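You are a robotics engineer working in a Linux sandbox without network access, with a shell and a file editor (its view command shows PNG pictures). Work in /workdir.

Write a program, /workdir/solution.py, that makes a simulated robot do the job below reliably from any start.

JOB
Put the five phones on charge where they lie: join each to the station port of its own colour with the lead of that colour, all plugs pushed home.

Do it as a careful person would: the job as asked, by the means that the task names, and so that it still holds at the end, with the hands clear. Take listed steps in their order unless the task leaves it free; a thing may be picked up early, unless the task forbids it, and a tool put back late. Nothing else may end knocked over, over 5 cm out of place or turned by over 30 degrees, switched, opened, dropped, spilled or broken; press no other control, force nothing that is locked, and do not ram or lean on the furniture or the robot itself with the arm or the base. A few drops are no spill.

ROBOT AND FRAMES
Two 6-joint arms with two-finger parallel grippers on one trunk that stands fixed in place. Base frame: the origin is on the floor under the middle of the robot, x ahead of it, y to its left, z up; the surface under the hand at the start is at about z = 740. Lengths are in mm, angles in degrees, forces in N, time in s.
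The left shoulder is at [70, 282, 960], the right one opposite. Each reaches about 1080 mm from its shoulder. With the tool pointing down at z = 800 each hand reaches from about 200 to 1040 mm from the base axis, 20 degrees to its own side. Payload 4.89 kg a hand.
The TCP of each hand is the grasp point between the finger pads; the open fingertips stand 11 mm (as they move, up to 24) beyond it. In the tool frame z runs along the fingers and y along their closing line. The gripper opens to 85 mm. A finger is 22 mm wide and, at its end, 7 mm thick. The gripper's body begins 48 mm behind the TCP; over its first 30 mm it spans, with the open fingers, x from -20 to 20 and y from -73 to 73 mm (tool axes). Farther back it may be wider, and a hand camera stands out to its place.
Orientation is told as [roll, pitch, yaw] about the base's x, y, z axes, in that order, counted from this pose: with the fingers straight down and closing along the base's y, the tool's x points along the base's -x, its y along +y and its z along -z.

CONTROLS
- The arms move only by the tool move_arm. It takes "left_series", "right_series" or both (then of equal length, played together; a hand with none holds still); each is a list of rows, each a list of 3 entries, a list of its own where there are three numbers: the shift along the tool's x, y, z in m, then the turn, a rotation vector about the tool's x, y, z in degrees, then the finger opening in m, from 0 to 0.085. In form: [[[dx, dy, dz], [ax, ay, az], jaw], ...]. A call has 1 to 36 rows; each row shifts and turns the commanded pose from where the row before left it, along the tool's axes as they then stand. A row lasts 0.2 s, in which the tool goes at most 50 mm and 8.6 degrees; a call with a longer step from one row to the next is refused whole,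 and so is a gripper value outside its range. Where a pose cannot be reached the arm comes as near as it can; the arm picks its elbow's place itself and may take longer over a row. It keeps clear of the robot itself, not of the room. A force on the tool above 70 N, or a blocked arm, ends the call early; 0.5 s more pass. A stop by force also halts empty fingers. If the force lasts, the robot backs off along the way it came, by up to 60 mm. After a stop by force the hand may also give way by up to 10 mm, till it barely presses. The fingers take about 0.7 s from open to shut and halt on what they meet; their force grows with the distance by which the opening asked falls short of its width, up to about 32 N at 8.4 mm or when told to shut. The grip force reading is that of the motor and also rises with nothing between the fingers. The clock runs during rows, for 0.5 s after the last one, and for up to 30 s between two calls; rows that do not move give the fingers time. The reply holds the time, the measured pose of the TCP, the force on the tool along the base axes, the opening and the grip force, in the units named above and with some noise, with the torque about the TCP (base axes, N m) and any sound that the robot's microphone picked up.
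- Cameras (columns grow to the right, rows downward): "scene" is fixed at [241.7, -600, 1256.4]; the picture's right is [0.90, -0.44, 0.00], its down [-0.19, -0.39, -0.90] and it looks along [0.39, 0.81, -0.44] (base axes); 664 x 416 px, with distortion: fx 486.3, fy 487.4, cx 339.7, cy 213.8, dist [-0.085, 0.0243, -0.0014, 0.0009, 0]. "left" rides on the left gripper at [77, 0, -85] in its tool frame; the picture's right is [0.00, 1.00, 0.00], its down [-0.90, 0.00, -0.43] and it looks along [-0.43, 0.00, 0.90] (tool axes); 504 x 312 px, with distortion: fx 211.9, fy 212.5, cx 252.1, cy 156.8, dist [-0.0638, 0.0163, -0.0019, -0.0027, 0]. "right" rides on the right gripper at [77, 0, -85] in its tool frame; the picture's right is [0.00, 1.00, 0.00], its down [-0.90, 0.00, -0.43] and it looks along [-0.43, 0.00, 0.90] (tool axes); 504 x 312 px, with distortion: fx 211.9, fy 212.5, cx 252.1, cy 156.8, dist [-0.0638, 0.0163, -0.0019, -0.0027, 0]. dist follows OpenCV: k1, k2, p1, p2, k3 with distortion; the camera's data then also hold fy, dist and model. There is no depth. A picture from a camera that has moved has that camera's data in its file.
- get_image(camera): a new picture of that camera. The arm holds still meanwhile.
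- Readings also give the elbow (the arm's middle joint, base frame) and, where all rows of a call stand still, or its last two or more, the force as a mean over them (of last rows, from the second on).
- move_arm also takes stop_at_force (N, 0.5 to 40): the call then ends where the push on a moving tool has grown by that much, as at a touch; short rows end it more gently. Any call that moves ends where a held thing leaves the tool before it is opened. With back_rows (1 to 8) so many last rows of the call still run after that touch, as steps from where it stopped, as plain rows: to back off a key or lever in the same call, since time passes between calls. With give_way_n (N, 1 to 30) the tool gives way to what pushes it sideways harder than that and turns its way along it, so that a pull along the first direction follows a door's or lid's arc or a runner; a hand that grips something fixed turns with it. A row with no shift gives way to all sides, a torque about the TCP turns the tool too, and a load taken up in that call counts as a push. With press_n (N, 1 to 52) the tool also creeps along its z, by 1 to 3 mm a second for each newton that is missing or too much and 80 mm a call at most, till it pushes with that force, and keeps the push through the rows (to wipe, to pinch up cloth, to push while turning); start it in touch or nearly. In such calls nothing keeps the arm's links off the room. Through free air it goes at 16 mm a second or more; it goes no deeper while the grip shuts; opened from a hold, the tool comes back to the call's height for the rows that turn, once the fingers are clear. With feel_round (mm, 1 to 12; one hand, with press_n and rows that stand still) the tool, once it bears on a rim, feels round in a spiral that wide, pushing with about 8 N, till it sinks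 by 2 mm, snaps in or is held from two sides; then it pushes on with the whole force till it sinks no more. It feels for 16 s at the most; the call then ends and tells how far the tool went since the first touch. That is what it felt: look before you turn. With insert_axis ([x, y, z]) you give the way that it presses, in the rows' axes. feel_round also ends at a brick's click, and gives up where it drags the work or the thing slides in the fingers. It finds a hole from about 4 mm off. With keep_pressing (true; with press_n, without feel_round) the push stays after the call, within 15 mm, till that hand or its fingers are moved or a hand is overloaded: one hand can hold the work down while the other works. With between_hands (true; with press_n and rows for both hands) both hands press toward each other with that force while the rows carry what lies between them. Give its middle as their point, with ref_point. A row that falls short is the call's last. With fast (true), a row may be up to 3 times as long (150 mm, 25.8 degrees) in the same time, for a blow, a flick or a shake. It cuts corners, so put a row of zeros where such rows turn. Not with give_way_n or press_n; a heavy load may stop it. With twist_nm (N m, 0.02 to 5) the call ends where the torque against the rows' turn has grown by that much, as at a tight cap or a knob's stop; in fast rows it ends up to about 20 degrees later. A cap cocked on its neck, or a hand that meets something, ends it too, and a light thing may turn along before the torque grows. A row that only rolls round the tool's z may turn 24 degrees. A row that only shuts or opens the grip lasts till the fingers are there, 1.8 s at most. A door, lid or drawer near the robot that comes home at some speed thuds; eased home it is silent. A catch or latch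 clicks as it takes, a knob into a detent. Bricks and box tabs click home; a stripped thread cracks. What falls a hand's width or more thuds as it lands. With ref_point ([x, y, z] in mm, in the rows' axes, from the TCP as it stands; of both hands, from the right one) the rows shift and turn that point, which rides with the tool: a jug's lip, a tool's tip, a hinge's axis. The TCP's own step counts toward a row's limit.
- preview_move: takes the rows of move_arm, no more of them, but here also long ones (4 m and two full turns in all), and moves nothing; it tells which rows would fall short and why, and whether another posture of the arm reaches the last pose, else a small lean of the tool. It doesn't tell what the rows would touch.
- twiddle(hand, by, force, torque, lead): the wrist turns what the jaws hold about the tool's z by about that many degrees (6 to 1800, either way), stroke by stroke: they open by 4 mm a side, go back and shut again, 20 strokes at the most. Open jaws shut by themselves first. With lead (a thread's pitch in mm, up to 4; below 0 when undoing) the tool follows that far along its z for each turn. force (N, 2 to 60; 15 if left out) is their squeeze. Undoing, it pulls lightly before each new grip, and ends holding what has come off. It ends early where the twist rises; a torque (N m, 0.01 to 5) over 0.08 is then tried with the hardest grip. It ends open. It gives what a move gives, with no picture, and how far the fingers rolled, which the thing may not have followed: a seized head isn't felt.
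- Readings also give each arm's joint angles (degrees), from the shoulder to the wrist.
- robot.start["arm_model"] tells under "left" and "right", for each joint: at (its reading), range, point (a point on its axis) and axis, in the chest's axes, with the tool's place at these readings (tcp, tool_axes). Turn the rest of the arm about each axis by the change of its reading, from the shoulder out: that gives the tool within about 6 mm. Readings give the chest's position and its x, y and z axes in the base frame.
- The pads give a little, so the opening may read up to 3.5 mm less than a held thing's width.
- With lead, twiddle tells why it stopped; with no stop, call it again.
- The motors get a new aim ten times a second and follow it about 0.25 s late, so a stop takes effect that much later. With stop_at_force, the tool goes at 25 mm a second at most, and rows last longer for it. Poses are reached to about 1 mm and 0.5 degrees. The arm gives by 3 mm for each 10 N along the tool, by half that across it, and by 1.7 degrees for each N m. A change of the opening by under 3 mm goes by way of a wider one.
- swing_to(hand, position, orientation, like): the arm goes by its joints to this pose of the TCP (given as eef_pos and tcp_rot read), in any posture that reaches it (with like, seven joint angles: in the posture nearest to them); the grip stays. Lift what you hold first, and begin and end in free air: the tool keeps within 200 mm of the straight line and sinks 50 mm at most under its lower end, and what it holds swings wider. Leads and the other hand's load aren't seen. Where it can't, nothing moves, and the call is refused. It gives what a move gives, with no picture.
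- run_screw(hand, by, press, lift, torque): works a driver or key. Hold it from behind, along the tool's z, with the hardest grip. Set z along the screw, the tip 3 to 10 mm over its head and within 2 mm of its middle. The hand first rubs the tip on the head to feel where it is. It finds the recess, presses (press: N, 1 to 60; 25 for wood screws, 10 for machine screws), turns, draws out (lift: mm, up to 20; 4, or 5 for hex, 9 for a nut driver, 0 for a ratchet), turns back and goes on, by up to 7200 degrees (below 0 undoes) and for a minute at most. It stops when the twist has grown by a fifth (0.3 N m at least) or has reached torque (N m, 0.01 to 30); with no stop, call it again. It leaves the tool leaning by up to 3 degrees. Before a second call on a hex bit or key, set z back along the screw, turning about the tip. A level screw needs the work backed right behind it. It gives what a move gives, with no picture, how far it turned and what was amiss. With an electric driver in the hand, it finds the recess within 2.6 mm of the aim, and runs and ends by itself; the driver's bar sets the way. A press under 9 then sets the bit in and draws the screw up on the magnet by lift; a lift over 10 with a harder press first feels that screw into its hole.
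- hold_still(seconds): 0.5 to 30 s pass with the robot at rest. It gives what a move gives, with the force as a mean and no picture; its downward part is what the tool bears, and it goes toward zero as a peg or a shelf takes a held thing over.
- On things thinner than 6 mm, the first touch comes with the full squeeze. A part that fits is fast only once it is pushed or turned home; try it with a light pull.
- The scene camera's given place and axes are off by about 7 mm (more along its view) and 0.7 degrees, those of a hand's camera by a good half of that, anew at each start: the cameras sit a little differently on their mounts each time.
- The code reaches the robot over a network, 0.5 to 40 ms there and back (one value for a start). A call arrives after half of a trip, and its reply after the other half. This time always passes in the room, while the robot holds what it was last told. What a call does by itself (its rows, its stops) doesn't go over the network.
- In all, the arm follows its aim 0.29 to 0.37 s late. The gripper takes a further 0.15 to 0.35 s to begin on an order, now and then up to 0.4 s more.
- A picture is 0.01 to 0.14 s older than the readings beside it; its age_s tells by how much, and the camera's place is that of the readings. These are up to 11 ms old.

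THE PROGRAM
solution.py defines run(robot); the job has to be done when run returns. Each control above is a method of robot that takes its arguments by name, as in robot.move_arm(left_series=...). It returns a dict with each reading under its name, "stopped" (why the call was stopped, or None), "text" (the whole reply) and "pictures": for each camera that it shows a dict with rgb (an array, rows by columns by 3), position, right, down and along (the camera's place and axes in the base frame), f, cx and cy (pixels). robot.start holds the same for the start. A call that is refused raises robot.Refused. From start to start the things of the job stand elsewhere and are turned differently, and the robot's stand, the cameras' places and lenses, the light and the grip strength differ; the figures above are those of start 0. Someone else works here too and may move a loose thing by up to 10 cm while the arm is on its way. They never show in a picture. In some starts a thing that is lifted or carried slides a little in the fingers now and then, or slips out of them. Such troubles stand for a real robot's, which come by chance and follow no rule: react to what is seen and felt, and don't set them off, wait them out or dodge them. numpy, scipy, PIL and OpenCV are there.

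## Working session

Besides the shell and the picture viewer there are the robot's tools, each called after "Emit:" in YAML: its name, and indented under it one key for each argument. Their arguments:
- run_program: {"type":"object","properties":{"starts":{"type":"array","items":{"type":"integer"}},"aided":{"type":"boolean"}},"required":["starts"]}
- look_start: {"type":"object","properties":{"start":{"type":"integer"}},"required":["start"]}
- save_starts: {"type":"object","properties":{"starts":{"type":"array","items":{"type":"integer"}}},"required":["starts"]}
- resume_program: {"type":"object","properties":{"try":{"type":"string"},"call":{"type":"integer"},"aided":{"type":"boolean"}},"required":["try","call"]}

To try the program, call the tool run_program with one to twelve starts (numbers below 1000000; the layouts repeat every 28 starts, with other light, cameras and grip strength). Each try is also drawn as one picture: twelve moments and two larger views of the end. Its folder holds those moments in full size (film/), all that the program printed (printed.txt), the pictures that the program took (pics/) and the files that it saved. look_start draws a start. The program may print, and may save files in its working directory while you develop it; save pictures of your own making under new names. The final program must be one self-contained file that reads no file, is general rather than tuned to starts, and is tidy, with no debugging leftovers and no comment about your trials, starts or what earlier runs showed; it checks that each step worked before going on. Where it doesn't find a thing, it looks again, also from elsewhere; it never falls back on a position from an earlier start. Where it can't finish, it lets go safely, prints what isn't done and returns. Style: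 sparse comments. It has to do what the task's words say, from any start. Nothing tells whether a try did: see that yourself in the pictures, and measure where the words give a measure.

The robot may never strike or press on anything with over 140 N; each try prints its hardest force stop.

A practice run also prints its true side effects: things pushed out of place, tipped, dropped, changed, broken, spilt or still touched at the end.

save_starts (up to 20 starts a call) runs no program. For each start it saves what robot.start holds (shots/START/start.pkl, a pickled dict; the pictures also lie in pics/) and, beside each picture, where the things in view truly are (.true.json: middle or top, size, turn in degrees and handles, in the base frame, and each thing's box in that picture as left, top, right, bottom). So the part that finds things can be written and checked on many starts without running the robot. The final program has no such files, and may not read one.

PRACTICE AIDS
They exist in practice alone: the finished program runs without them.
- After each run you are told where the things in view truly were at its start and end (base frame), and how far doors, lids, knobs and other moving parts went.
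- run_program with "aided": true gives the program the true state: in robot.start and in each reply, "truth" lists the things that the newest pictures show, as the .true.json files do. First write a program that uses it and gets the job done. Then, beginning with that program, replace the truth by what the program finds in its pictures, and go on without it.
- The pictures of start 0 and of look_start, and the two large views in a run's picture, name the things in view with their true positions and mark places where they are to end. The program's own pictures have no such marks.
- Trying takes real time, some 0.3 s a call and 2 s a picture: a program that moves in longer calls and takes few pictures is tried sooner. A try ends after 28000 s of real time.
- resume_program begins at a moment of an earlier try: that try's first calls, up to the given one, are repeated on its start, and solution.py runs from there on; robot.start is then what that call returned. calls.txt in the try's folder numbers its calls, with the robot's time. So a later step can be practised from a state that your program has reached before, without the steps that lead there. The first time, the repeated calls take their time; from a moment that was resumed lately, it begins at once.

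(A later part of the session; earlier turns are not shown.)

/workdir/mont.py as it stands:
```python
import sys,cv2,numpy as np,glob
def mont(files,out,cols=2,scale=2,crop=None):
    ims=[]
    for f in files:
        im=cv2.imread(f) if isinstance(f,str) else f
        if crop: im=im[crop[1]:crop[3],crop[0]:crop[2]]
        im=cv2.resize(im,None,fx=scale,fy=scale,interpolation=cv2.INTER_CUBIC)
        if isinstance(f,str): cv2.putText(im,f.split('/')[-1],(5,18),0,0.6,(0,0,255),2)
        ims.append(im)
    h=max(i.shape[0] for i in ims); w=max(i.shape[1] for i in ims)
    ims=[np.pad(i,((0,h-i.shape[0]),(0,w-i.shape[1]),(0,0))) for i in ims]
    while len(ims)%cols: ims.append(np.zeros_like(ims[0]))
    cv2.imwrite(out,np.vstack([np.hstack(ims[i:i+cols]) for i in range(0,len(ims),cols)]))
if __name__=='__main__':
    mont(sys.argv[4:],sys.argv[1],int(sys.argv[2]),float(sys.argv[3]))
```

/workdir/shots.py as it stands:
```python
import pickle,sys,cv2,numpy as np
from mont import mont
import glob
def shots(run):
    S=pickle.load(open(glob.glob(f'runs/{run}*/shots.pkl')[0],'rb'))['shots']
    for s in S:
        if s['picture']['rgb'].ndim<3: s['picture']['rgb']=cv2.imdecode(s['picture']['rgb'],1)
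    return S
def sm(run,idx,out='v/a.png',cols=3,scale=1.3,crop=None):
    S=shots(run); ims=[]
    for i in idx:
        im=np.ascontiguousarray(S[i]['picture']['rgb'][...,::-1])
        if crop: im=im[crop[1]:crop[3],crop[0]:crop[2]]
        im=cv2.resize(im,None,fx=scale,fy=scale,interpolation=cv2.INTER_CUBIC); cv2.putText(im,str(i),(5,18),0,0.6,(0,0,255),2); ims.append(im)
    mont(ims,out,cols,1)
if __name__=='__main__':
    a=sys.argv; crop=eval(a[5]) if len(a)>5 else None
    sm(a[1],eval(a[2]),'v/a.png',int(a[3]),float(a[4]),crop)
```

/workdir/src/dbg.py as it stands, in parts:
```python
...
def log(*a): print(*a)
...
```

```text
  r 2 rows  -> [720.7 -18.5 830.8] [-0.2, -4.1, -0.1] F[ 0.8 -0.2 -0.2] w12.9 t564.1  
  shot 78 right 
before insert [-0.65 -0.64  0.  ] 0.06028532827371492
  r 6 rows  -> [733.1 -19.  830.7] [-0.2, -4.1, -0.1] F[ 0.09 -0.34 -0.62] w12.9 t566.1  
  r 2 rows  -> [733.  -19.1 829.6] [-0.2, -4.1, -0.1] F[-0.3 -0.6 -0.2] w12.9 t567.2  
  r 7 rows {'press_n': 7} -> [738.3 -18.9 830. ] [-0.2, -3.8, -0.1] F[-3.34 -0.05  0.73] w12.5 t569.2  
    nose [ 4.08 -0.26 -0.17]
  r 8 rows {'press_n': 15} -> [743.6 -18.2 830. ] [-0.3, -3.5, -0.1] F[-9.42 -0.01  1.96] w12.5 t571.5  heard: snap
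    nose [ 9.26  0.41 -0.3 ]
  r 8 rows {'press_n': 15} -> [743.8 -18.2 830.1] [-0.3, -3.3, 0.0] F[-14.8   -0.97   3.24] w12.5 t573.8  
    nose [ 9.39  0.45 -0.28]
  r 2 rows  -> [743.7 -18.2 830. ] [-0.3, -3.3, 0.0] F[-0.27  0.09  0.09] w20.6 t575.6  
  r 4 rows  -> [745.2 -18.3 874.2] [0.2, -4.5, -0.1] F[ 0.1 -0.6 -0.1] w20.6 t577.1  
  r 5 rows  -> [ 807.2 -174.1  905.6] [0.2, -10.1, 0.0] F[ 0.4 -1.  -0.3] w85.0 t578.9  
  shot 79 right 
    gap blue wide [-0.38  0.44  0.  ] 0.012
    gap orange small [ 1.56 -0.1   0.  ] 0.014
  r 4 rows  -> [806.1 -49.6 904.6] [0.0, -10.5, 0.0] F[-1.2 -0.2  0.1] w85.0 t581.5  
  shot 80 right 
    gap orange wide [-0.28  0.27  0.  ] 0.011
    gap blue small [ 2.03 -0.25  0.  ] 0.015
  r 11 rows  -> [ 499.5 -400.7 1028.3] [0.2, -0.5, 0.1] F[0.  0.2 1.4] w85.0 t584.7  
  l 12 rows  -> [806.1  75.6 904.5] [0.0, -10.1, 0.2] F[-0.5 -0.7  0.3] w85.0 t587.7  
  shot 81 left 
    gap green wide [ 0.02 -0.14  0.  ] 0.012
    gap green small [0.98 0.28 0.  ] 0.016
  l 4 rows  -> [806.  199.6 904.2] [-0.1, -10.2, 0.2] F[-0.2 -0.2  0.2] w85.0 t589.5  
  shot 82 left 
    gap red wide [-0.31  0.05  0.  ] 0.012
    gap yellow small [ 0.43 -0.12  0.  ] 0.014
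  l 4 rows  -> [806.8 323.4 903.9] [-0.1, -10.2, 0.2] F[-0.1  0.8  0.2] w85.0 t591.2  
  shot 83 left 
    gap yellow wide [-0.41 -0.6   0.  ] 0.012
    gap red small [0.51 0.16 0.  ] 0.013
  l 8 rows  -> [ 499.1  400.3 1029.1] [0.0, -0.5, 0.1] F[-0.5  0.8 -0.2] w85.0 t593.8  
All five phones are on charge.

start 10: the program ran to its end; ended at 489 s after 276 calls; force stops 0; side effects: none; picture: runs/012_start10/film.png
truly, at the start (base frame, mm): red charging lead middle [579.0, 291.0, 742.0]; small red plug middle [645.0, 359.0, 744.0], turned -61.0 degrees; wide red plug middle [671.0, 311.0, 744.0], turned -61.0 degrees; green charging lead middle [569.0, 236.0, 744.0]; small green plug middle [665.0, 240.0, 745.0], turned -102.0 degrees; wide green plug middle [649.0, 191.0, 744.0], turned -101.0 degrees; yellow charging lead middle [671.0, 167.0, 742.0]; small yellow plug middle [734.0, 236.0, 744.0], turned -104.0 degrees; wide yellow plug middle [720.0, 183.0, 744.0], turned -104.0 degrees; orange charging lead middle [600.0, -7.0, 742.0]; small orange plug middle [686.0, 33.0, 744.0], turned -82.0 degrees; wide orange plug middle [692.0, -21.0, 744.0], turned -82.0 degrees; blue charging lead middle [577.0, -211.0, 742.0]; small blue plug middle [652.0, -155.0, 744.0], turned -69.0 degrees; wide blue plug middle [670.0, -206.0, 744.0], turned -69.0 degrees; red cased phone middle [838.0, 354.0, 809.0], turned -90.0 degrees
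truly, at the end (base frame, mm): red charging lead middle [678.0, 258.0, 770.0]; small red plug middle [749.0, 354.0, 809.0], turned -90.0 degrees; wide red plug middle [757.0, 168.0, 772.0], turned -90.0 degrees; green charging lead middle [667.0, 76.0, 768.0]; small green plug middle [748.0, 106.0, 809.0], turned -90.0 degrees; wide green plug middle [757.0, 44.0, 772.0], turned -90.0 degrees; yellow charging lead middle [731.0, 217.0, 769.0]; small yellow plug middle [748.0, 230.0, 809.0], turned -90.0 degrees; wide yellow plug middle [757.0, 292.0, 772.0], turned -90.0 degrees; orange charging lead middle [677.0, -112.0, 769.0]; small orange plug middle [748.0, -142.0, 809.0], turned -90.0 degrees; wide orange plug middle [757.0, -80.0, 772.0], turned -90.0 degrees; blue charging lead middle [676.0, -111.0, 773.0]; small blue plug middle [748.0, -18.0, 809.0], turned -90.0 degrees; wide blue plug middle [757.0, -204.0, 772.0], turned -90.0 degrees; purple phone body middle [663.0, -429.0, 754.0], turned -92.0 degrees
.7] F[0.13 0.12 0.  ] w20.6 t450.5  
  r 4 rows {'stop_at_force': 4} -> [ 502.1 -103.7  764.9] [0.0, -3.9, 132.7] F[-0.2  0.7  0.3] w20.6 t451.9  
  r 3 rows  -> [ 502.1 -103.7  764.9] [0.0, -3.9, 132.7] F[-0.02 -0.07  0.09] w12.7 t453.6  
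gripped 12.7 short -0.6
  shot 69 right 
in hand [ 0.14 -0.59  0.  ] 0.03192422296142678
  r 23 rows  -> [711.5 -17.1 858.1] [0.3, -4.0, -0.2] F[ 1.4  0.  -0.2] w12.8 t459.0  
  r 2 rows  -> [721.2 -17.8 829.9] [0.3, -4.1, -0.1] F[ 0.  -0.1 -0.5] w12.8 t460.0  
  shot 70 right 
before insert [-2.26  1.5   0.  ] 0.32250687498784997
  r 6 rows  -> [733.4 -18.1 829.3] [0.3, -4.1, -0.1] F[-0.02  0.17 -0.2 ] w12.8 t462.1  
  r 2 rows  -> [733.8 -17.2 830.2] [0.3, -4.1, -0.1] F[-1.   1.5 -1.4] w12.8 t463.2  
  r 7 rows {'press_n': 7} -> [738.7 -17.2 829.2] [0.2, -3.6, -0.2] F[-3.75 -0.29 -0.44] w12.8 t465.2  
    nose [ 3.58  0.13 -0.68]
  r 8 rows {'press_n': 15} -> [743.9 -17.9 829.3] [0.1, -3.4, -0.2] F[-9.5  -1.68  0.37] w12.8 t467.4  heard: snap
    nose [ 8.71 -0.6  -0.66]
  r 8 rows {'press_n': 15} -> [744.2 -17.8 829.5] [-0.1, -3.0, -0.2] F[-14.64  -2.54   1.44] w12.8 t469.7  
    nose [ 8.86 -0.58 -0.63]
  r 2 rows  -> [744.1 -17.9 829.5] [-0.1, -3.0, -0.2] F[-0.26  0.26  0.08] w19.5 t471.9  
  r 3 rows  -> [746.6 -17.3 874.8] [0.0, -3.8, -0.2] F[-0.1 -0.3 -1.2] w19.5 t473.1  
  r 5 rows  -> [ 806.2 -172.1  906.1] [0.1, -10.5, -0.1] F[-0.3 -0.8  0.7] w84.9 t474.8  
  shot 71 right 
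    gap blue wide [0.07 0.59 0.  ] 0.012
    gap orange small [1.78 0.72 0.  ] 0.016
  r 4 rows  -> [806.4 -47.5 905.3] [0.0, -10.5, -0.1] F[0.7 0.4 0.4] w84.9 t476.4  
  shot 72 right 
    gap orange wide [-0.25  0.44  0.  ] 0.011
    gap blue small [0.67 0.34 0.  ] 0.013
  r 11 rows  -> [ 499.6 -401.  1026.8] [0.3, -0.8, 0.2] F[ 0.1 -0.3 -0.4] w84.9 t479.6  
  l 12 rows  -> [806.9  77.3 904.8] [-0.1, -10.1, 0.1] F[ 0.  -0.1 -0.6] w85.2 t482.6  
  shot 73 left 
    gap green wide [-0.19 -0.16  0.  ] 0.014
    gap green small [0.53 0.34 0.  ] 0.015
  l 4 rows  -> [806.8 200.6 904.7] [-0.2, -10.2, 0.2] F[-0.6 -0.9 -0.7] w85.2 t484.4  
  shot 74 left 
    gap red wide [-0.33  0.18  0.  ] 0.016
    gap yellow small [-0.2   0.48  0.  ] 0.096
  l 4 rows  -> [805.7 323.9 903.8] [-0.2, -10.2, 0.2] F[0.2 0.1 0.3] w85.2 t486.1  
  shot 75 left 
    gap yellow wide [-0.42 -0.22  0.  ] 0.012
    gap red small [0.39 0.06 0.  ] 0.017
  l 8 rows  -> [ 500.2  399.9 1028.4] [-0.1, -0.6, -0.1] F[ 0.5  0.  -0.8] w85.2 t488.6  
All five phones are on charge.

start 11: the program ran to its end; ended at 816 s after 434 calls; force stops 0; side effects: none; picture: runs/012_start11/film.png
truly, at the start (base frame, mm): red charging lead middle [700.0, 309.0, 742.0]; small red plug middle [777.0, 363.0, 744.0], turned -71.0 degrees; wide red plug middle [794.0, 312.0, 744.0], turned -71.0 degrees; green charging lead middle [702.0, 212.0, 742.0]; small green plug middle [796.0, 219.0, 744.0], turned -103.0 degrees; wide green plug middle [784.0, 166.0, 744.0], turned -103.0 degrees; yellow charging lead middle [745.0, 41.0, 743.0]; small yellow plug middle [824.0, 90.0, 744.0], turned -76.0 degrees; wide yellow plug middle [839.0, 38.0, 744.0], turned -76.0 degrees; orange charging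 lead middle [707.0, -7.0, 743.0]; small orange plug middle [799.0, -20.0, 745.0], turned -115.0 degrees; wide orange plug middle [778.0, -68.0, 744.0], turned -114.0 degrees; blue charging lead middle [653.0, -175.0, 742.0]; small blue plug middle [739.0, -138.0, 744.0], turned -83.0 degrees; wide blue plug middle [745.0, -192.0, 744.0], turned -83.0 degrees
truly, at the end (base frame, mm): red charging lead middle [779.0, 261.0, 766.0]; small red plug middle [849.0, 354.0, 809.0], turned -90.0 degrees; wide red plug middle [857.0, 168.0, 772.0], turned -90.0 degrees; green charging lead middle [767.0, 76.0, 768.0]; small green plug middle [848.0, 106.0, 809.0], turned -90.0 degrees; wide green plug middle [857.0, 44.0, 772.0], turned -90.0 degrees; yellow charging lead middle [685.0, 47.0, 743.0]; small yellow plug middle [770.0, 22.0, 745.0], turned 84.0 degrees; wide yellow plug middle [756.0, 6.0, 745.0], turned 48.0 degrees; orange charging lead middle [777.0, -109.0, 768.0]; small orange plug middle [848.0, -142.0, 809.0], turned -90.0 degrees; wide orange plug middle [857.0, -80.0, 772.0], turned -90.0 degrees; blue charging lead middle [776.0, -111.0, 773.0]; small blue plug middle [848.0, -18.0, 809.0], turned -90.0 degrees; wide blue plug middle [857.0, -204.0, 772.0], turned -90.0 degrees; purple phone body middle [763.0, -429.0, 754.0], turned -92.0 degrees
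] F[ 0.05  0.18 -0.01] w21.2 t774.7  
  r 4 rows {'stop_at_force': 4} -> [627.2 -76.4 765.2] [-0.2, -4.0, 120.8] F[0.1 1.4 0. ] w21.2 t776.1  
  r 3 rows  -> [627.2 -76.4 765.1] [-0.2, -4.0, 120.3] F[-0.14  0.06  0.24] w12.4 t777.8  
gripped 12.4 short -0.4
  shot 137 right 
in hand [ 0.61  0.41 -0.  ] 0.014416165046757296
  r 21 rows  -> [813.3 -17.8 857.7] [-0.2, -4.2, 0.2] F[ 0.5  0.2 -0.1] w12.8 t782.8  
  r 2 rows  -> [823.2 -18.6 829.6] [-0.1, -3.8, -0.3] F[ 0.3 -0.8  0.1] w12.8 t784.1  
  shot 138 right 
before insert [-0.09 -0.1   0.  ] 0.1875398970782994
  r 6 rows  -> [835.6 -18.2 829.8] [-0.1, -3.8, -0.3] F[ 0.01 -0.07 -0.22] w12.8 t786.1  
  r 7 rows {'press_n': 7} -> [838.1 -18.  829.9] [-0.1, -3.5, -0.3] F[-4.56 -0.14  0.45] w12.8 t788.2  
    nose [ 1.53 -0.17 -0.25]
  r 7 rows {'press_n': 7} -> [839.3 -17.8 829.7] [-0.1, -3.5, -0.3] F[-6.37 -0.02  0.77] w12.8 t790.3  
    nose [ 2.73  0.03 -0.45]
  r 8 rows {'press_n': 15} -> [843.8 -17.5 830. ] [-0.2, -3.1, -0.2] F[-10.66  -0.55   1.12] w12.4 t792.6  heard: snap
    nose [ 7.09  0.33 -0.32]
  r 8 rows {'press_n': 15} -> [843.8 -17.5 830. ] [-0.2, -3.1, -0.2] F[-15.16  -0.62   2.15] w12.4 t794.9  
    nose [ 7.09  0.33 -0.32]
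  r 2 rows  -> [843.8 -17.6 830. ] [-0.2, -3.1, -0.2] F[-0.25  0.06 -0.12] w20.2 t796.7  
  r 3 rows  -> [845.  -18.2 875.3] [0.1, -4.1, -0.2] F[-0.8  0.   0.2] w20.2 t798.0  
  r 5 rows  -> [ 907.8 -174.   904.4] [0.0, -10.4, 0.3] F[ 0.  -0.2 -0.5] w85.1 t799.7  
  shot 139 right 
    gap blue wide [-0.11  0.4   0.  ] 0.012
    gap orange small [2.   0.14 0.  ] 0.014
  r 4 rows  -> [906.8 -50.2 904.6] [-0.1, -10.4, 0.3] F[0.  0.  0.4] w85.1 t801.6  
  shot 140 right 
    gap orange wide [-0.39  0.18  0.  ] 0.013
    gap blue small [ 0.5  -0.35  0.  ] 0.015
  r 13 rows  -> [ 501.  -398.6 1028.6] [0.1, -0.2, -0.1] F[-0.2 -0.1  0. ] w85.1 t806.2  
  l 13 rows  -> [905.1  74.5 905.2] [0.0, -10.2, -0.2] F[ 0.4 -0.2  1. ] w84.7 t809.5  
  shot 141 left 
    gap green wide [-0.03 -0.37  0.  ] 0.013
    gap green small [ 0.72 -0.17  0.  ] 0.015
  l 4 rows  -> [905.5 167.2 905.5] [-0.1, -10.3, -0.2] F[ 0.4 -0.1  0.5] w84.7 t811.4  
  shot 142 left 
    gap red wide [-0.48  0.43  0.  ] 0.011
  l 6 rows  -> [906.5 352.8 904.8] [-0.1, -10.3, -0.2] F[-0.2  0.1  0.4] w84.7 t813.5  
  shot 143 left 
    gap red small [ 0.33 -0.07  0.  ] 0.012
  l 10 rows  -> [ 501.   399.8 1030.3] [0.0, -0.3, -0.3] F[-0.5  0.7  0.1] w84.7 t816.5  
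Not plugged in: wide yellow plug, small yellow plug

start 12: the program ran to its end; ended at 482 s after 277 calls; force stops 0; side effects: none; picture: runs/012_start12/film.png
truly, at the start (base frame, mm): red charging lead middle [566.0, 377.0, 742.0]; small red plug middle [660.0, 369.0, 744.0], turned -111.0 degrees; wide red plug middle [639.0, 319.0, 744.0], turned -111.0 degrees; green charging lead middle [657.0, 203.0, 744.0]; small green plug middle [740.0, 249.0, 744.0], turned -79.0 degrees; wide green plug middle [750.0, 192.0, 745.0], turned -79.0 degrees; yellow charging lead middle [692.0, 153.0, 742.0]; small yellow plug middle [785.0, 142.0, 744.0], turned -113.0 degrees; wide yellow plug middle [763.0, 93.0, 744.0], turned -113.0 degrees; orange charging lead middle [631.0, 53.0, 742.0]; small orange plug middle [725.0, 47.0, 744.0], turned -110.0 degrees; wide orange plug middle [706.0, -3.0, 744.0], turned -110.0 degrees; blue charging lead middle [678.0, -36.0, 742.0]; small blue plug middle [777.0, -36.0, 744.0], turned -116.0 degrees; wide blue plug middle [752.0, -85.0, 744.0], turned -116.0 degrees; purple phone body middle [713.0, -379.0, 754.0], turned -92.0 degrees
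truly, at the end (base frame, mm): red charging lead middle [725.0, 310.0, 771.0]; small red plug middle [798.0, 403.0, 808.0], turned -89.0 degrees; wide red plug middle [807.0, 218.0, 772.0], turned -90.0 degrees; green charging lead middle [717.0, 126.0, 768.0]; small green plug middle [798.0, 156.0, 809.0], turned -90.0 degrees; wide green plug middle [807.0, 94.0, 772.0], turned -90.0 degrees; yellow charging lead middle [727.0, 311.0, 769.0]; small yellow plug middle [798.0, 280.0, 809.0], turned -90.0 degrees; wide yellow plug middle [807.0, 342.0, 772.0], turned -90.0 degrees; orange charging lead middle [727.0, -63.0, 769.0]; wide orange plug middle [807.0, -30.0, 772.0], turned -90.0 degrees; blue charging lead middle [726.0, -66.0, 772.0]; small blue plug middle [798.0, 32.0, 808.0], turned -90.0 degrees; wide blue plug middle [807.0, -154.0, 772.0], turned -90.0 degrees; purple phone body middle [713.0, -379.0, 754.0], turned -92.0 degrees; press pad middle [713.0, -531.0, 752.0], turned -88.0 degrees
5.8] h121.9 p-0.5 r-0.2 m0.014> over 1.5
  r 7 rows  -> [559.5 -53.4 785. ] [-0.1, -3.7, 122.0] F[ 0.08 -0.14 -0.11] w21.5 t444.4  
  r 4 rows {'stop_at_force': 4} -> [557.8 -52.2 765.5] [0.0, -3.7, 122.0] F[ 0.2  0.6 -0.4] w21.5 t445.8  
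  r 3 rows  -> [557.8 -52.2 765.5] [0.0, -3.7, 122.0] F[-0.14  0.11  0.07] w12.9 t447.3  
gripped 12.9 short -0.0
  shot 68 right 
in hand [0.78 0.   0.  ] 0.011185764362724362
  r 21 rows  -> [761.5  32.7 857.9] [0.3, -3.8, 0.0] F[ 0.5  0.  -0.1] w12.9 t452.3  
  r 2 rows  -> [770.7  32.8 831. ] [0.3, -3.8, 0.0] F[ 0.3 -0.4 -0.2] w12.9 t453.3  
  shot 69 right 
before insert [-2.95  1.03  0.  ] 0.2002078760232755
  r 7 rows  -> [783.7  32.4 830. ] [0.2, -3.8, 0.0] F[ 0.02  0.01 -0.33] w12.6 t455.6  
  r 7 rows {'press_n': 7} -> [788.8  32.5 829.2] [0.2, -3.5, 0.0] F[-3.77 -0.01 -0.44] w12.6 t457.6  
    nose [ 3.91 -0.05 -1.24]
  r 8 rows {'press_n': 15} -> [794.2  32.5 829.5] [-0.2, -3.0, 0.0] F[-10.28  -1.97   0.56] w12.6 t459.8  heard: snap
    nose [ 9.13 -0.21 -1.15]
  r 8 rows {'press_n': 15} -> [794.2  32.5 829.4] [-0.2, -3.0, 0.0] F[-14.55  -3.38   2.13] w12.6 t461.9  
    nose [ 9.13 -0.21 -1.25]
  r 2 rows  -> [794.1  32.5 829.5] [-0.2, -3.0, 0.0] F[-0.3  -0.05 -0.22] w19.5 t463.7  
  r 4 rows  -> [795.4  33.4 875.2] [0.2, -3.6, 0.0] F[ 0.  -0.7  0. ] w19.5 t465.1  
  r 5 rows  -> [ 856.8 -124.1  904.5] [0.0, -10.5, 0.1] F[-0.8 -0.1 -0.2] w85.4 t466.7  
  shot 70 right 
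    gap blue wide [-0.15  0.32  0.  ] 0.012
    gap orange small [1.77 0.61 0.  ] 0.017
  r 4 rows  -> [858.4   0.5 906.1] [-0.1, -10.5, 0.1] F[0.2 0.4 0.3] w85.4 t468.4  
  shot 71 right 
    gap orange wide [-0.28 -0.23  0.  ] 0.011
    gap blue small [0.67 0.36 0.  ] 0.021
  r 13 rows  -> [ 500.9 -395.5 1030. ] [0.0, -0.2, -0.4] F[-0.7  0.3 -0.2] w85.4 t472.7  
  l 12 rows  -> [859.3 123.6 905.6] [0.0, -10.2, -0.2] F[ 0.1 -0.2 -0.2] w85.2 t475.7  
  shot 72 left 
    gap green wide [0.04 0.13 0.  ] 0.014
    gap green small [0.72 0.44 0.  ] 0.017
  l 4 rows  -> [857.4 250.1 906. ] [-0.1, -10.3, -0.2] F[ 0.2 -0.3 -0.2] w85.2 t477.3  
  shot 73 left 
    gap red wide [-0.35  0.33  0.  ] 0.015
    gap yellow small [0.35 0.33 0.  ] 0.014
  l 4 rows  -> [853.1 371.2 904.4] [-0.1, -10.3, -0.2] F[ 0.6 -0.5 -0.5] w85.2 t479.0  
  shot 74 left 
    gap yellow wide [-0.18  0.18  0.  ] 0.013
    gap red small [-0.42 -1.55  0.  ] 0.019
  l 9 rows  -> [ 500.9  401.1 1028.4] [0.0, -0.3, -0.1] F[ 0.6 -0.1  0.3] w85.2 t481.7  
All five phones are on charge.

start 13: the program ran to its end; ended at 525 s after 289 calls; force stops 0; side effects: none; picture: runs/012_start13/film.png
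truly, at the start (base frame, mm): red charging lead middle [669.0, 439.0, 742.0]; small red plug middle [748.0, 490.0, 744.0], turned -74.0 degrees; wide red plug middle [763.0, 438.0, 744.0], turned -74.0 degrees; green charging lead middle [628.0, 306.0, 742.0]; small green plug middle [715.0, 343.0, 744.0], turned -84.0 degrees; wide green plug middle [720.0, 289.0, 744.0], turned -84.0 degrees; yellow charging lead middle [661.0, 190.0, 742.0]; small yellow plug middle [753.0, 208.0, 744.0], turned -95.0 degrees; wide yellow plug middle [748.0, 154.0, 744.0], turned -95.0 degrees; orange charging lead middle [675.0, -1.0, 742.0]; small orange plug middle [742.0, 65.0, 744.0], turned -62.0 degrees; wide orange plug middle [767.0, 17.0, 744.0], turned -62.0 degrees; blue charging lead middle [692.0, -124.0, 742.0]; small blue plug middle [752.0, -53.0, 744.0], turned -57.0 degrees; wide blue plug middle [781.0, -98.0, 744.0], turned -57.0 degrees; orange cased phone middle [887.0, -42.0, 809.0], turned -90.0 degrees
truly, at the end (base frame, mm): red charging lead middle [726.0, 360.0, 773.0]; small red plug middle [798.0, 454.0, 809.0], turned -90.0 degrees; wide red plug middle [807.0, 268.0, 772.0], turned -90.0 degrees; green charging lead middle [717.0, 176.0, 768.0]; small green plug middle [798.0, 206.0, 809.0], turned -90.0 degrees; wide green plug middle [807.0, 144.0, 772.0], turned -90.0 degrees; yellow charging lead middle [727.0, 358.0, 768.0]; small yellow plug middle [798.0, 330.0, 808.0], turned -90.0 degrees; wide yellow plug middle [807.0, 392.0, 772.0], turned -90.0 degrees; orange charging lead middle [727.0, -9.0, 769.0]; small orange plug middle [798.0, -42.0, 809.0], turned -90.0 degrees; wide orange plug middle [807.0, 20.0, 772.0], turned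 -90.0 degrees; blue charging lead middle [726.0, -12.0, 772.0]; small blue plug middle [798.0, 82.0, 809.0], turned -90.0 degrees; wide blue plug middle [807.0, -104.0, 772.0], turned -90.0 degrees; purple phone body middle [713.0, -329.0, 754.0], turned -92.0 degrees
64.8] [-0.1, -3.9, 131.0] F[-0.4 -1.  -0.2] w20.5 t481.9  
  l 3 rows  -> [555.   -1.4 764.9] [-0.1, -3.8, 131.0] F[-0.05 -0.17  0.4 ] w12.6 t483.5  
gripped 12.6 short -0.6
  shot 69 left 
in hand [ 0.04 -0.02 -0.  ] 0.015463329513843625
  l 22 rows  -> [762.3  82.3 859.3] [0.1, -3.8, 0.2] F[ 0.1  0.3 -0.5] w12.9 t488.8  
  l 2 rows  -> [772.1  82.6 830.4] [0.1, -3.8, 0.3] F[-0.4  0.2 -1. ] w12.9 t489.9  
  shot 70 left 
before insert [ 0.31 -0.32 -0.  ] 0.028071509213980994
  l 6 rows  -> [784.5  83.  829.8] [0.1, -3.8, 0.3] F[-0.01 -0.34  0.  ] w12.9 t492.0  
  l 2 rows  -> [784.7  82.1 830. ] [0.1, -3.8, 0.3] F[-0.7  0.  -0.1] w12.9 t493.1  
  l 7 rows {'press_n': 7} -> [788.6  81.8 829.4] [0.1, -3.5, 0.2] F[-4.27 -0.14  0.27] w12.9 t495.1  
    nose [ 2.52 -0.26 -0.47]
  l 8 rows {'press_n': 15} -> [793.9  81.7 829.5] [0.2, -3.2, 0.2] F[-9.01  0.45  1.14] w12.9 t497.4  heard: snap
    nose [ 7.71 -0.32 -0.49]
  l 8 rows {'press_n': 15} -> [794.1  81.6 829.5] [0.2, -3.1, 0.2] F[-14.45   1.74   2.22] w12.9 t499.7  
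    nose [ 7.87 -0.42 -0.54]
  l 2 rows  -> [794.   81.7 829.5] [0.2, -3.1, 0.2] F[-0.23 -0.12  0.28] w19.9 t501.6  
  l 3 rows  -> [795.4  81.4 875.9] [-0.1, -4.0, 0.2] F[ 0.  -0.1 -0.6] w19.9 t502.9  
  l 12 rows  -> [ 500.6  402.7 1029.4] [-0.2, -0.6, 0.0] F[-1.5  0.3  0.5] w85.2 t506.0  
  r 13 rows  -> [855.4 -74.6 900.9] [0.0, -10.0, 0.0] F[-0.1 -0.1 -0.7] w85.3 t509.4  
  shot 71 right 
    gap blue wide [-0.12  0.16  0.  ] 0.012
    gap orange small [0.4  0.23 0.  ] 0.013
  r 12 rows  -> [ 500.8 -399.5 1027.8] [0.1, -0.1, 0.2] F[ 1.1 -0.4  0.1] w85.3 t513.0  
  l 13 rows  -> [856.1  51.  903.8] [0.0, -10.0, 0.0] F[-0.7 -0.8  0.1] w85.2 t516.3  
  shot 72 left 
    gap orange wide [-0.39 -0.55  0.  ] 0.011
    gap blue small [ 1.02 -0.57  0.  ] 0.014
  l 4 rows  -> [856.7 173.8 905.3] [-0.1, -10.1, 0.1] F[-0.5 -0.3 -0.8] w85.2 t518.2  
  shot 73 left 
    gap green wide [-0.33 -0.86  0.  ] 0.013
    gap green small [ 0.51 -0.61  0.  ] 0.015
  l 4 rows  -> [855.6 299.  904.8] [-0.1, -10.1, 0.1] F[0.  0.7 0. ] w85.2 t519.9  
  shot 74 left 
    gap red wide [-0.32 -0.4   0.  ] 0.011
    gap yellow small [ 0.12 -0.57  0.  ] 0.011
  l 4 rows  -> [856.9 421.7 904.4] [-0.1, -10.1, 0.1] F[-0.6  0.   0.4] w85.2 t521.7  
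  shot 75 left 
    gap yellow wide [-0.59 -0.48  0.  ] 0.011
    gap red small [ 0.68 -0.34  0.  ] 0.012
  l 9 rows  -> [ 499.7  401.8 1026.7] [-0.1, -0.6, -0.4] F[ 0.  -0.1 -0.5] w85.2 t524.5  
All five phones are on charge.
```

```bash
cd /workdir; cat > brief.sh <<'EOF'
#!/bin/bash
d=$(ls -d runs/$1 | head -1); f=$d/log.txt; [ -f $f ] || f=$d/printed.txt
grep -E "===|heard|grasp|gripped|in hand|close|stopped|Not|All five|LOST|blockers|Error|Trace|File|reach|left the|${3:-zzzz}" $f | cut -c1-${2:-170}
EOF
./brief.sh 012_start2 170 | head -90
```

```text
blockers {'green': set(), 'orange': {'blue'}, 'blue': {'orange'}} covered [] -> green
=== start green True 0 t 88
grasp <green wide [740.6 234.7 744.2] h1.4 p0.0 r0.0 m0.013> (10, 8.0, 4.5, False, True) 0.0
close <green wide [740.5 234.8 742.7] h1.4 p-7.0 r-0.2 m0.015> over -2.8
gripped 16.4 short 0.4
in hand [-1.41  0.79 -0.  ] 0.08230075153177302
  l 6 rows {'press_n': 12, 'feel_round': 4} -> [789.2  94.2 795.6] [-0.5, -9.9, -0.3] F[-7.04  1.84  0.47] w16.4 t135.0 stopped in row 6 (left hand): it sank and bears ag
blockers {'orange': {'blue'}, 'blue': {'orange'}} covered [] -> orange
=== start orange False 0 t 143
grasp <orange wide [718.9 -10.5 744.2] h30.7 p0.0 r0.0 m0.011> (10, 8.0, 4.5, False, True) 0.0
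close <orange wide [719.4 -11.7 741.8] h29.6 p-5.1 r-1.9 m0.092> over -3.6
gripped 16.4 short 0.5
in hand [-2.38  0.26 -0.  ] 0.06156090092821078
blockers {'orange': {'blue'}, 'blue': set()} covered [] -> blue
=== start blue True 0 t 177
grasp <blue wide [ 787.2 -119.6  744.2] h-33.6 p0.0 r0.0 m0.009> (15, 11.0, 2.5, False, True) 0.0
close <blue wide [ 787.3 -119.5  744.9] h-33.4 p-3.2 r0.9 m0.012> over 0.0
gripped 16.3 short -0.1
in hand [ 1.09  0.54 -0.  ] 0.09272883660285255
  r 8 rows {'press_n': 15} -> [ 792.8 -154.5  793.9] [0.0, -14.8, 0.4] F[-8.37  0.25 -0.21] w16.3 t221.3  heard: snap
blockers {'orange': set()} covered [] -> orange
=== start orange True 0 t 232
grasp <orange wide [430.3 376.5 744.2] h99.2 p0.0 r0.0 m0.010> (10, 8.0, 4.5, False, True) 0.0
close <orange wide [431.7 377.1 733.5] h96.7 p-6.1 r-1.6 m0.267> over -12.0
blockers {'orange': set()} covered [] -> orange
=== start orange True 1 t 245
grasp <orange wide [430.3 376.8 744.2] h99.5 p0.0 r0.0 m0.010> (10, 8.0, 4.5, False, True) 0.0
close <orange wide [433.1 377.8 730.5] h92.5 p7.9 r7.6 m0.275> over -16.0
blockers {'orange': set()} covered [] -> orange
=== start orange True 2 t 258
grasp <orange small [435.2  78.7 744.2] h-106.7 p0.0 r0.0 m0.011> (4, 3.5, 4.5, False, True) 0.0
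close <orange small [435.2  79.2 739.9] h-111.8 p-34.8 r-4.0 m0.392> over -11.4
blockers {'orange': set()} covered [] -> orange
=== start orange True 3 t 271
grasp <orange wide [430.2 376.9 744.2] h99.6 p0.0 r0.0 m0.009> (10, 8.0, 4.5, False, True) 0.0
close <orange wide [431.9 377.  734.2] h98.1 p-11.6 r-2.5 m0.284> over -12.7
blockers {'orange': set()} covered [] -> orange
=== start orange True 4 t 284
grasp <orange wide [430.3 376.7 744.2] h99.5 p0.0 r0.0 m0.009> (10, 8.0, 4.5, False, True) 0.0
close <orange wide [433.2 377.7 731.7] h91.7 p4.3 r-6.3 m0.261> over -14.0
blockers {'orange': set()} covered [] -> orange
=== start orange True 5 t 297
grasp <orange small [435.   79.4 744.2] h-106.5 p0.0 r0.0 m0.013> (4, 3.5, 4.5, False, True) 0.0
close <orange small [440.2  76.9 728.5] h-91.9 p19.4 r11.4 m0.486> over -19.2
=== finish ('green', 'small') 0 t 305
grasp <green small [553.5 221.  744.2] h126.3 p0.0 r0.0 m0.012> (4, 3.5, 4.5, False, True) 0.0
close <green small [554.4 226.7 717.1] h126.3 p17.0 r-7.9 m0.069> over -30.1
gripped 12.7 short 0.2
in hand [-18.89   0.59   0.  ] 0.12879541493498936
  l 3 rows {'stop_at_force': 3} -> [606.  173.5 770.3] [-0.1, -4.1, 90.2] F[ 0.1 -0.3  0.4] w12.8 t369.8 stopped in row 3 (left hand): the force on the tool changed by as
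=== finish ('green', 'small') 0 t 373
grasp <green small [601.9 171.9 744.2] h95.4 p0.0 r0.0 m0.011> (4, 3.5, 4.5, False, True) 0.0
close <green small [606.2 172.3 731.7] h90.8 p0.4 r-7.6 m0.366> over -13.1
=== finish ('green', 'small') 1 t 392
grasp <green small [601.9 172.1 744.2] h95.5 p0.0 r0.0 m0.011> (4, 3.5, 4.5, False, True) 0.0
close <green small [606.5 173.3 729.4] h92.3 p17.7 r-12.0 m0.346> over -18.2
gripped 16.3 short -0.4
  l 12 rows  -> [759.7  92.2 792.6] [-0.1, -10.0, 0.2] F[-0.4  1.  -1.1] w16.3 t426.1  heard: pop
  l 3 rows {'stop_at_force': 3} -> [732.3  92.3 768.9] [0.0, -9.9, 0.1] F[1.5 0.4 2.2] w16.3 t440.5 stopped in row 3 (left hand): the force on the tool changed by as much
blockers {'green': set()} covered [] -> green
=== start green True 2 t 456
grasp <green small [528.4 199.7 744.2] h110.5 p0.0 r0.0 m0.013> (4, 3.5, 4.5, False, True) 0.0
close <green small [528.  200.  733.6] h112.1 p-30.0 r4.2 m0.373> over -16.6
blockers {'green': set()} covered ['green'] -> green
=== start green True 3 t 468
grasp <green wide [740.1  89.1 744.2] h14.1 p0.0 r0.0 m0.020> (10, 8.0, 4.5, False, True) 0.0
close <green wide [740.3  88.7 746.2] h14.4 p-7.3 r15.7 m0.055> over -1.0
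gripped 18.7 short 0.1
blockers {'green': set()} covered ['green'] -> green
=== start green True 4 t 486
grasp <green wide [740.3  90.  744.2] h15.1 p0.0 r0.0 m0.019> (10, 8.0, 4.5, False, True) 0.0
close <green wide [740.5  89.6 745.3] h14.6 p-6.6 r27.6 m0.046> over -2.7
gripped 18.0 short 0.6
  l 3 rows {'stop_at_force': 3} -> [735.   93.2 768.6] [0.2, -10.0, 0.3] F[ 0.4 -0.3  1.5] w18.0 t512.8 stopped in row 3 (left hand): the force on the tool changed by as 
=== finish ('blue', 'small') 0 t 516
grasp <blue small [542.6 -40.7 744.2] h133.0 p0.0 r0.0 m0.013> (4, 3.5, 4.5, False, True) 0.0
close <blue small [542.9 -36.2 719.6] h132.4 p7.8 r-5.7 m0.206> over -26.2
=== finish ('blue', 'small') 1 t 535
grasp <blue small [542.5 -40.1 744.2] h132.6 p0.0 r0.0 m0.013> (4, 3.5, 4.5, False, True) 0.0
close <blue small [544.1 -37.8 723.3] h131.8 p4.9 r-5.6 m0.218> over -22.0
gripped 16.2 short 0.5
  r 12 rows  -> [ 763.7 -156.   793.7] [-0.1, -10.2, 0.2] F[ 0.8 -1.  -0.3] w16.2 t579.3  heard: pop
blockers {'blue': set()} covered [] -> blue
=== start blue True 2 t 602
grasp <blue small [532.  -47.8 744.2] h121.0 p0.0 r0.0 m0.010> (4, 3.5, 4.5, False, True) 0.0
close <blue small [531.5 -47.9 743.8] h121.3 p-1.9 r0.9 m0.030> over -0.7
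gripped 12.5 short -0.4
in hand [ 0.66  0.29 -0.  ] 0.016688825831130245
blockers {'blue': set()} covered [] -> blue
=== start blue True 3 t 644
```

```bash
cd /workdir; for s in 0 4 5 6 7 8 9 10 11 12 13; do echo "--- $s: $(grep -E '===' runs/012_start$s/printed.txt | sed -E 's/=== (start|finish) //; s/ t [0-9]+//; s/[(),'\'']//g; s/ small//' | tr '\n' ';')"; grep -E "LOST|pop|thud|reach|stopped" runs/012_start$s/printed.txt | grep -v "stop_at_force': 3" | cut -c1-200; done
```

```text
--- 0: blue True 0;orange True 0;yellow False 0;green True 0;red True 0;yellow True 0;yellow 0;red 0;green 0;orange 0;blue 0;
  r 4 rows {'stop_at_force': 4} -> [599.1 -73.7 765.4] [-0.1, -10.2, -23.3] F[-0.5 -0.6  0. ] w25.3 t111.1 stopped in row 4 (right hand): the force on the tool changed by as much as  
  l 4 rows {'stop_at_force': 4} -> [463.6 168.1 765. ] [-0.2, -3.8, 123.4] F[ 0.1 -1.1  0.7] w21.3 t391.7 stopped in row 4 (left hand): the force on the tool changed by as much as w 
  r 4 rows {'stop_at_force': 4} -> [454.9 -96.  764.7] [-0.2, -3.8, 131.0] F[-0.6 -0.3  1. ] w21.0 t469.3 stopped in row 4 (right hand): the force on the tool changed by as much as  
--- 4: orange True 0;blue True 0;yellow False 0;green True 0;red True 0;yellow True 0;yellow 0;red 0;green 0;orange 0;blue 0;
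  l 4 rows {'stop_at_force': 4} -> [611.2 390.9 764.9] [-0.1, -3.5, 127.5] F[-0.1  0.4  1.5] w20.9 t397.8 stopped in row 4 (left hand): the force on the tool changed by as much as w 
--- 5: blue True 0;red False 0;green False 0;red True 0;orange False 0;yellow True 0;orange True 0;yellow 0;red 0;green 0;orange 0;blue 0;
--- 6: orange True 0;blue True 0;yellow False 0;green True 0;red True 0;yellow True 0;yellow 0;red 0;green 0;orange 0;blue 0;
  l 4 rows {'stop_at_force': 4} -> [684.6 231.4 765.3] [0.0, -10.0, -6.4] F[-1.  -0.6  0.6] w24.4 t214.4 stopped in row 4 (left hand): the force on the tool changed by as much as w 
--- 7: red False 0;green False 0;yellow True 0;red True 0;blue True 0;green False 0;orange True 0;green True 0;yellow 0;red 0;red 0;green 0;green 0;orange 0;blue 0;
  r 4 rows {'stop_at_force': 4} -> [626.7 -30.1 765.6] [0.0, -10.2, -14.7] F[-0.2  0.6  0.7] w24.5 t306.8 stopped in row 4 (right hand): the force on the tool changed by as much as  
  l 4 rows {'stop_at_force': 4} -> [506.8 410.9 764.7] [-0.1, -3.8, 130.4] F[ 0.7 -0.1  0.4] w21.2 t398.0 stopped in row 4 (left hand): the force on the tool changed by as much as w 
  l 4 rows {'stop_at_force': 4} -> [491.8 263.7 766.1] [0.0, -15.1, 139.4] F[-1.  -0.5  0.1] w21.2 t435.4 stopped in row 4 (left hand): the force on the tool changed by as much as w 
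--- 8: yellow False 0;green False 0;red True 0;orange False 0;blue True 0;yellow True 0;yellow 0;red 0;green 0;orange 0;blue 0;
  l 4 rows {'stop_at_force': 4} -> [465.9 343.6 764.8] [0.0, -3.8, 125.4] F[-0.6  0.2 -0.6] w21.6 t376.9 stopped in row 4 (left hand): the force on the tool changed by as much as w 
--- 9: blue True 0;red False 0;green False 0;green False 0;yellow True 0;orange False 0;green True 1;red True 0;orange True 0;yellow 0;red 0;green 0;orange 0;blue 0;
  l 4 rows {'stop_at_force': 4} -> [486.4 131.  764.9] [-0.2, -3.7, 140.3] F[0.4 0.1 0. ] w21.3 t476.5 stopped in row 4 (left hand): the force on the tool changed by as much as w 
--- 10: orange True 0;green True 0;blue True 0;yellow False 0;red False 0;yellow True 0;yellow 0;red 0;green 0;orange 0;blue 0;
--- 11: blue True 0;red False 0;green False 0;red True 0;yellow True 0;orange True 0;yellow True 1;yellow True 2;yellow True 3;yellow True 4;yellow True 5;yellow True 6;red 0;green 0;orange 0;orange 0;blue 0;
--- 12: blue True 0;orange True 0;red False 0;yellow True 0;green True 0;red True 0;yellow 0;red 0;green 0;orange 0;blue 0;
  l 4 rows {'stop_at_force': 4} -> [551.9 459.7 764.8] [-0.3, -3.7, 131.9] F[-0.1 -0.6  0.8] w21.4 t302.2 stopped in row 4 (left hand): the force on the tool changed by as much as w 
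--- 13: orange True 0;blue True 0;yellow False 0;green False 0;red True 0;yellow True 0;yellow 0;red 0;green 0;orange 0;blue 0;
```

```bash
cd /workdir; grep -E "plates|mount|slot " runs/012_start2/printed.txt | cut -c1-260; python3 shots.py 012_start2 "[0,1,2,3,4,5,6,8,12]" 3 1.2; for s in 0 4 5 6 7 8 9 10 11 12 13; do grep -hE "mount" runs/012_start$s/printed.txt; done
```

```text
plates {'red': array([828., 222., 772.]), 'orange': array([828., -28., 772.]), 'yellow': array([828., 346., 772.]), 'green': array([828.,  96., 772.]), 'blue': array([ 828., -152.,  772.])}
right mount [ 0.22 -5.72 -6.69 -0.02 -0.25  0.09] rms 0.176
    slot ('blue', 'small') [810.12  31.77 808.53] 3
    slot ('blue', 'wide') [ 821.05 -154.51  771.61] 7
    slot ('green', 'small') [808.72 154.83 809.  ] 1
    slot ('green', 'wide') [820.2   93.42 771.71] 6
    slot ('orange', 'small') [810.74 -92.29 808.52] 6
    slot ('orange', 'wide') [820.77 -30.44 771.6 ] 7
    slot ('red', 'wide') [819.64 216.86 771.83] 3
    slot ('yellow', 'wide') [818.81 339.05 772.01] 2
right mount [ 0.49 -6.01 -7.05 -0.1  -0.31  0.14] rms 0.155
    slot ('blue', 'small') [810.32  31.8  808.57] 6
    slot ('blue', 'wide') [ 820.65 -154.55  771.78] 6
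    slot ('green', 'small') [810.04 155.99 808.75] 2
    slot ('green', 'wide') [820.34  93.58 771.71] 6
    slot ('orange', 'small') [810.59 -92.39 808.57] 6
    slot ('orange', 'wide') [820.62 -30.42 771.63] 7
    slot ('red', 'wide') [820.34 217.73 771.61] 4
    slot ('yellow', 'small') [808.58 278.72 809.  ] 1
left mount [ 1.11  0.29  0.76 -0.21  0.12  0.58] rms 0.098
right mount [-4.69  1.06 -2.75  0.68  0.07 -0.21] rms 0.150
left mount [-1.26 -1.12  2.5   0.45  0.13  0.17] rms 0.132
right mount [-1.45 -3.36 -7.65 -0.43 -0.06  0.64] rms 0.109
left mount [-1.27 -0.65  2.83  0.56  0.1   0.13] rms 0.146
right mount [-0.8  -3.38 -7.71 -0.38 -0.24  0.62] rms 0.121
left mount [-0.45  0.27 -1.02 -0.31  0.24  0.01] rms 0.123
right mount [-0.84  0.22 -1.82 -0.03 -0.25 -0.16] rms 0.130
left mount [-4.33  3.39 -5.69  0.14 -0.35 -0.02] rms 0.092
right mount [ 3.99 -1.49  0.33  0.3  -0.43  0.1 ] rms 0.102
left mount [-3.9   3.26 -5.43  0.19 -0.44  0.03] rms 0.143
right mount [ 4.12 -1.31  0.21  0.4  -0.48  0.08] rms 0.129
left mount [ 2.27  3.51  0.57  0.   -0.24 -0.01] rms 0.110
right mount [ 3.56 -3.58  6.48 -0.11  0.15 -0.19] rms 0.161
left mount [ 1.5   2.94  7.23  0.45  0.12 -0.28] rms 0.079
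right mount [ 3.04  4.95  2.36 -0.19  0.49 -0.79] rms 0.122
left mount [ 1.99  2.93  7.06  0.38  0.13 -0.29] rms 0.129
right mount [ 3.33  4.67  2.28 -0.18  0.41 -0.83] rms 0.116
left mount [ 3.77 -3.3  -2.2   0.07 -0.01 -0.44] rms 0.081
right mount [ 4.51 -4.34  5.97 -0.1  -0.46 -0.13] rms 0.137
left mount [ 0.28  2.36  1.65 -0.09 -0.45  0.01] rms 0.147
right mount [ 0.62  3.51 -6.87 -0.07 -0.02 -0.36] rms 0.123
left mount [-1.99 -1.75 -5.3   0.16 -0.31  0.28] rms 0.104
right mount [ 3.28  0.   -2.81  0.35  0.39 -0.33] rms 0.105
left mount [-1.29  4.43  5.67 -0.28  0.28 -0.1 ] rms 0.137
right mount [-0.35  2.11 -0.16  0.4  -0.1  -0.39] rms 0.125
left mount [ 0.57 -1.29 -2.49  0.13 -0.07  0.41] rms 0.085
right mount [ 0.1  -1.74  1.    0.04 -0.22 -0.15] rms 0.152
```

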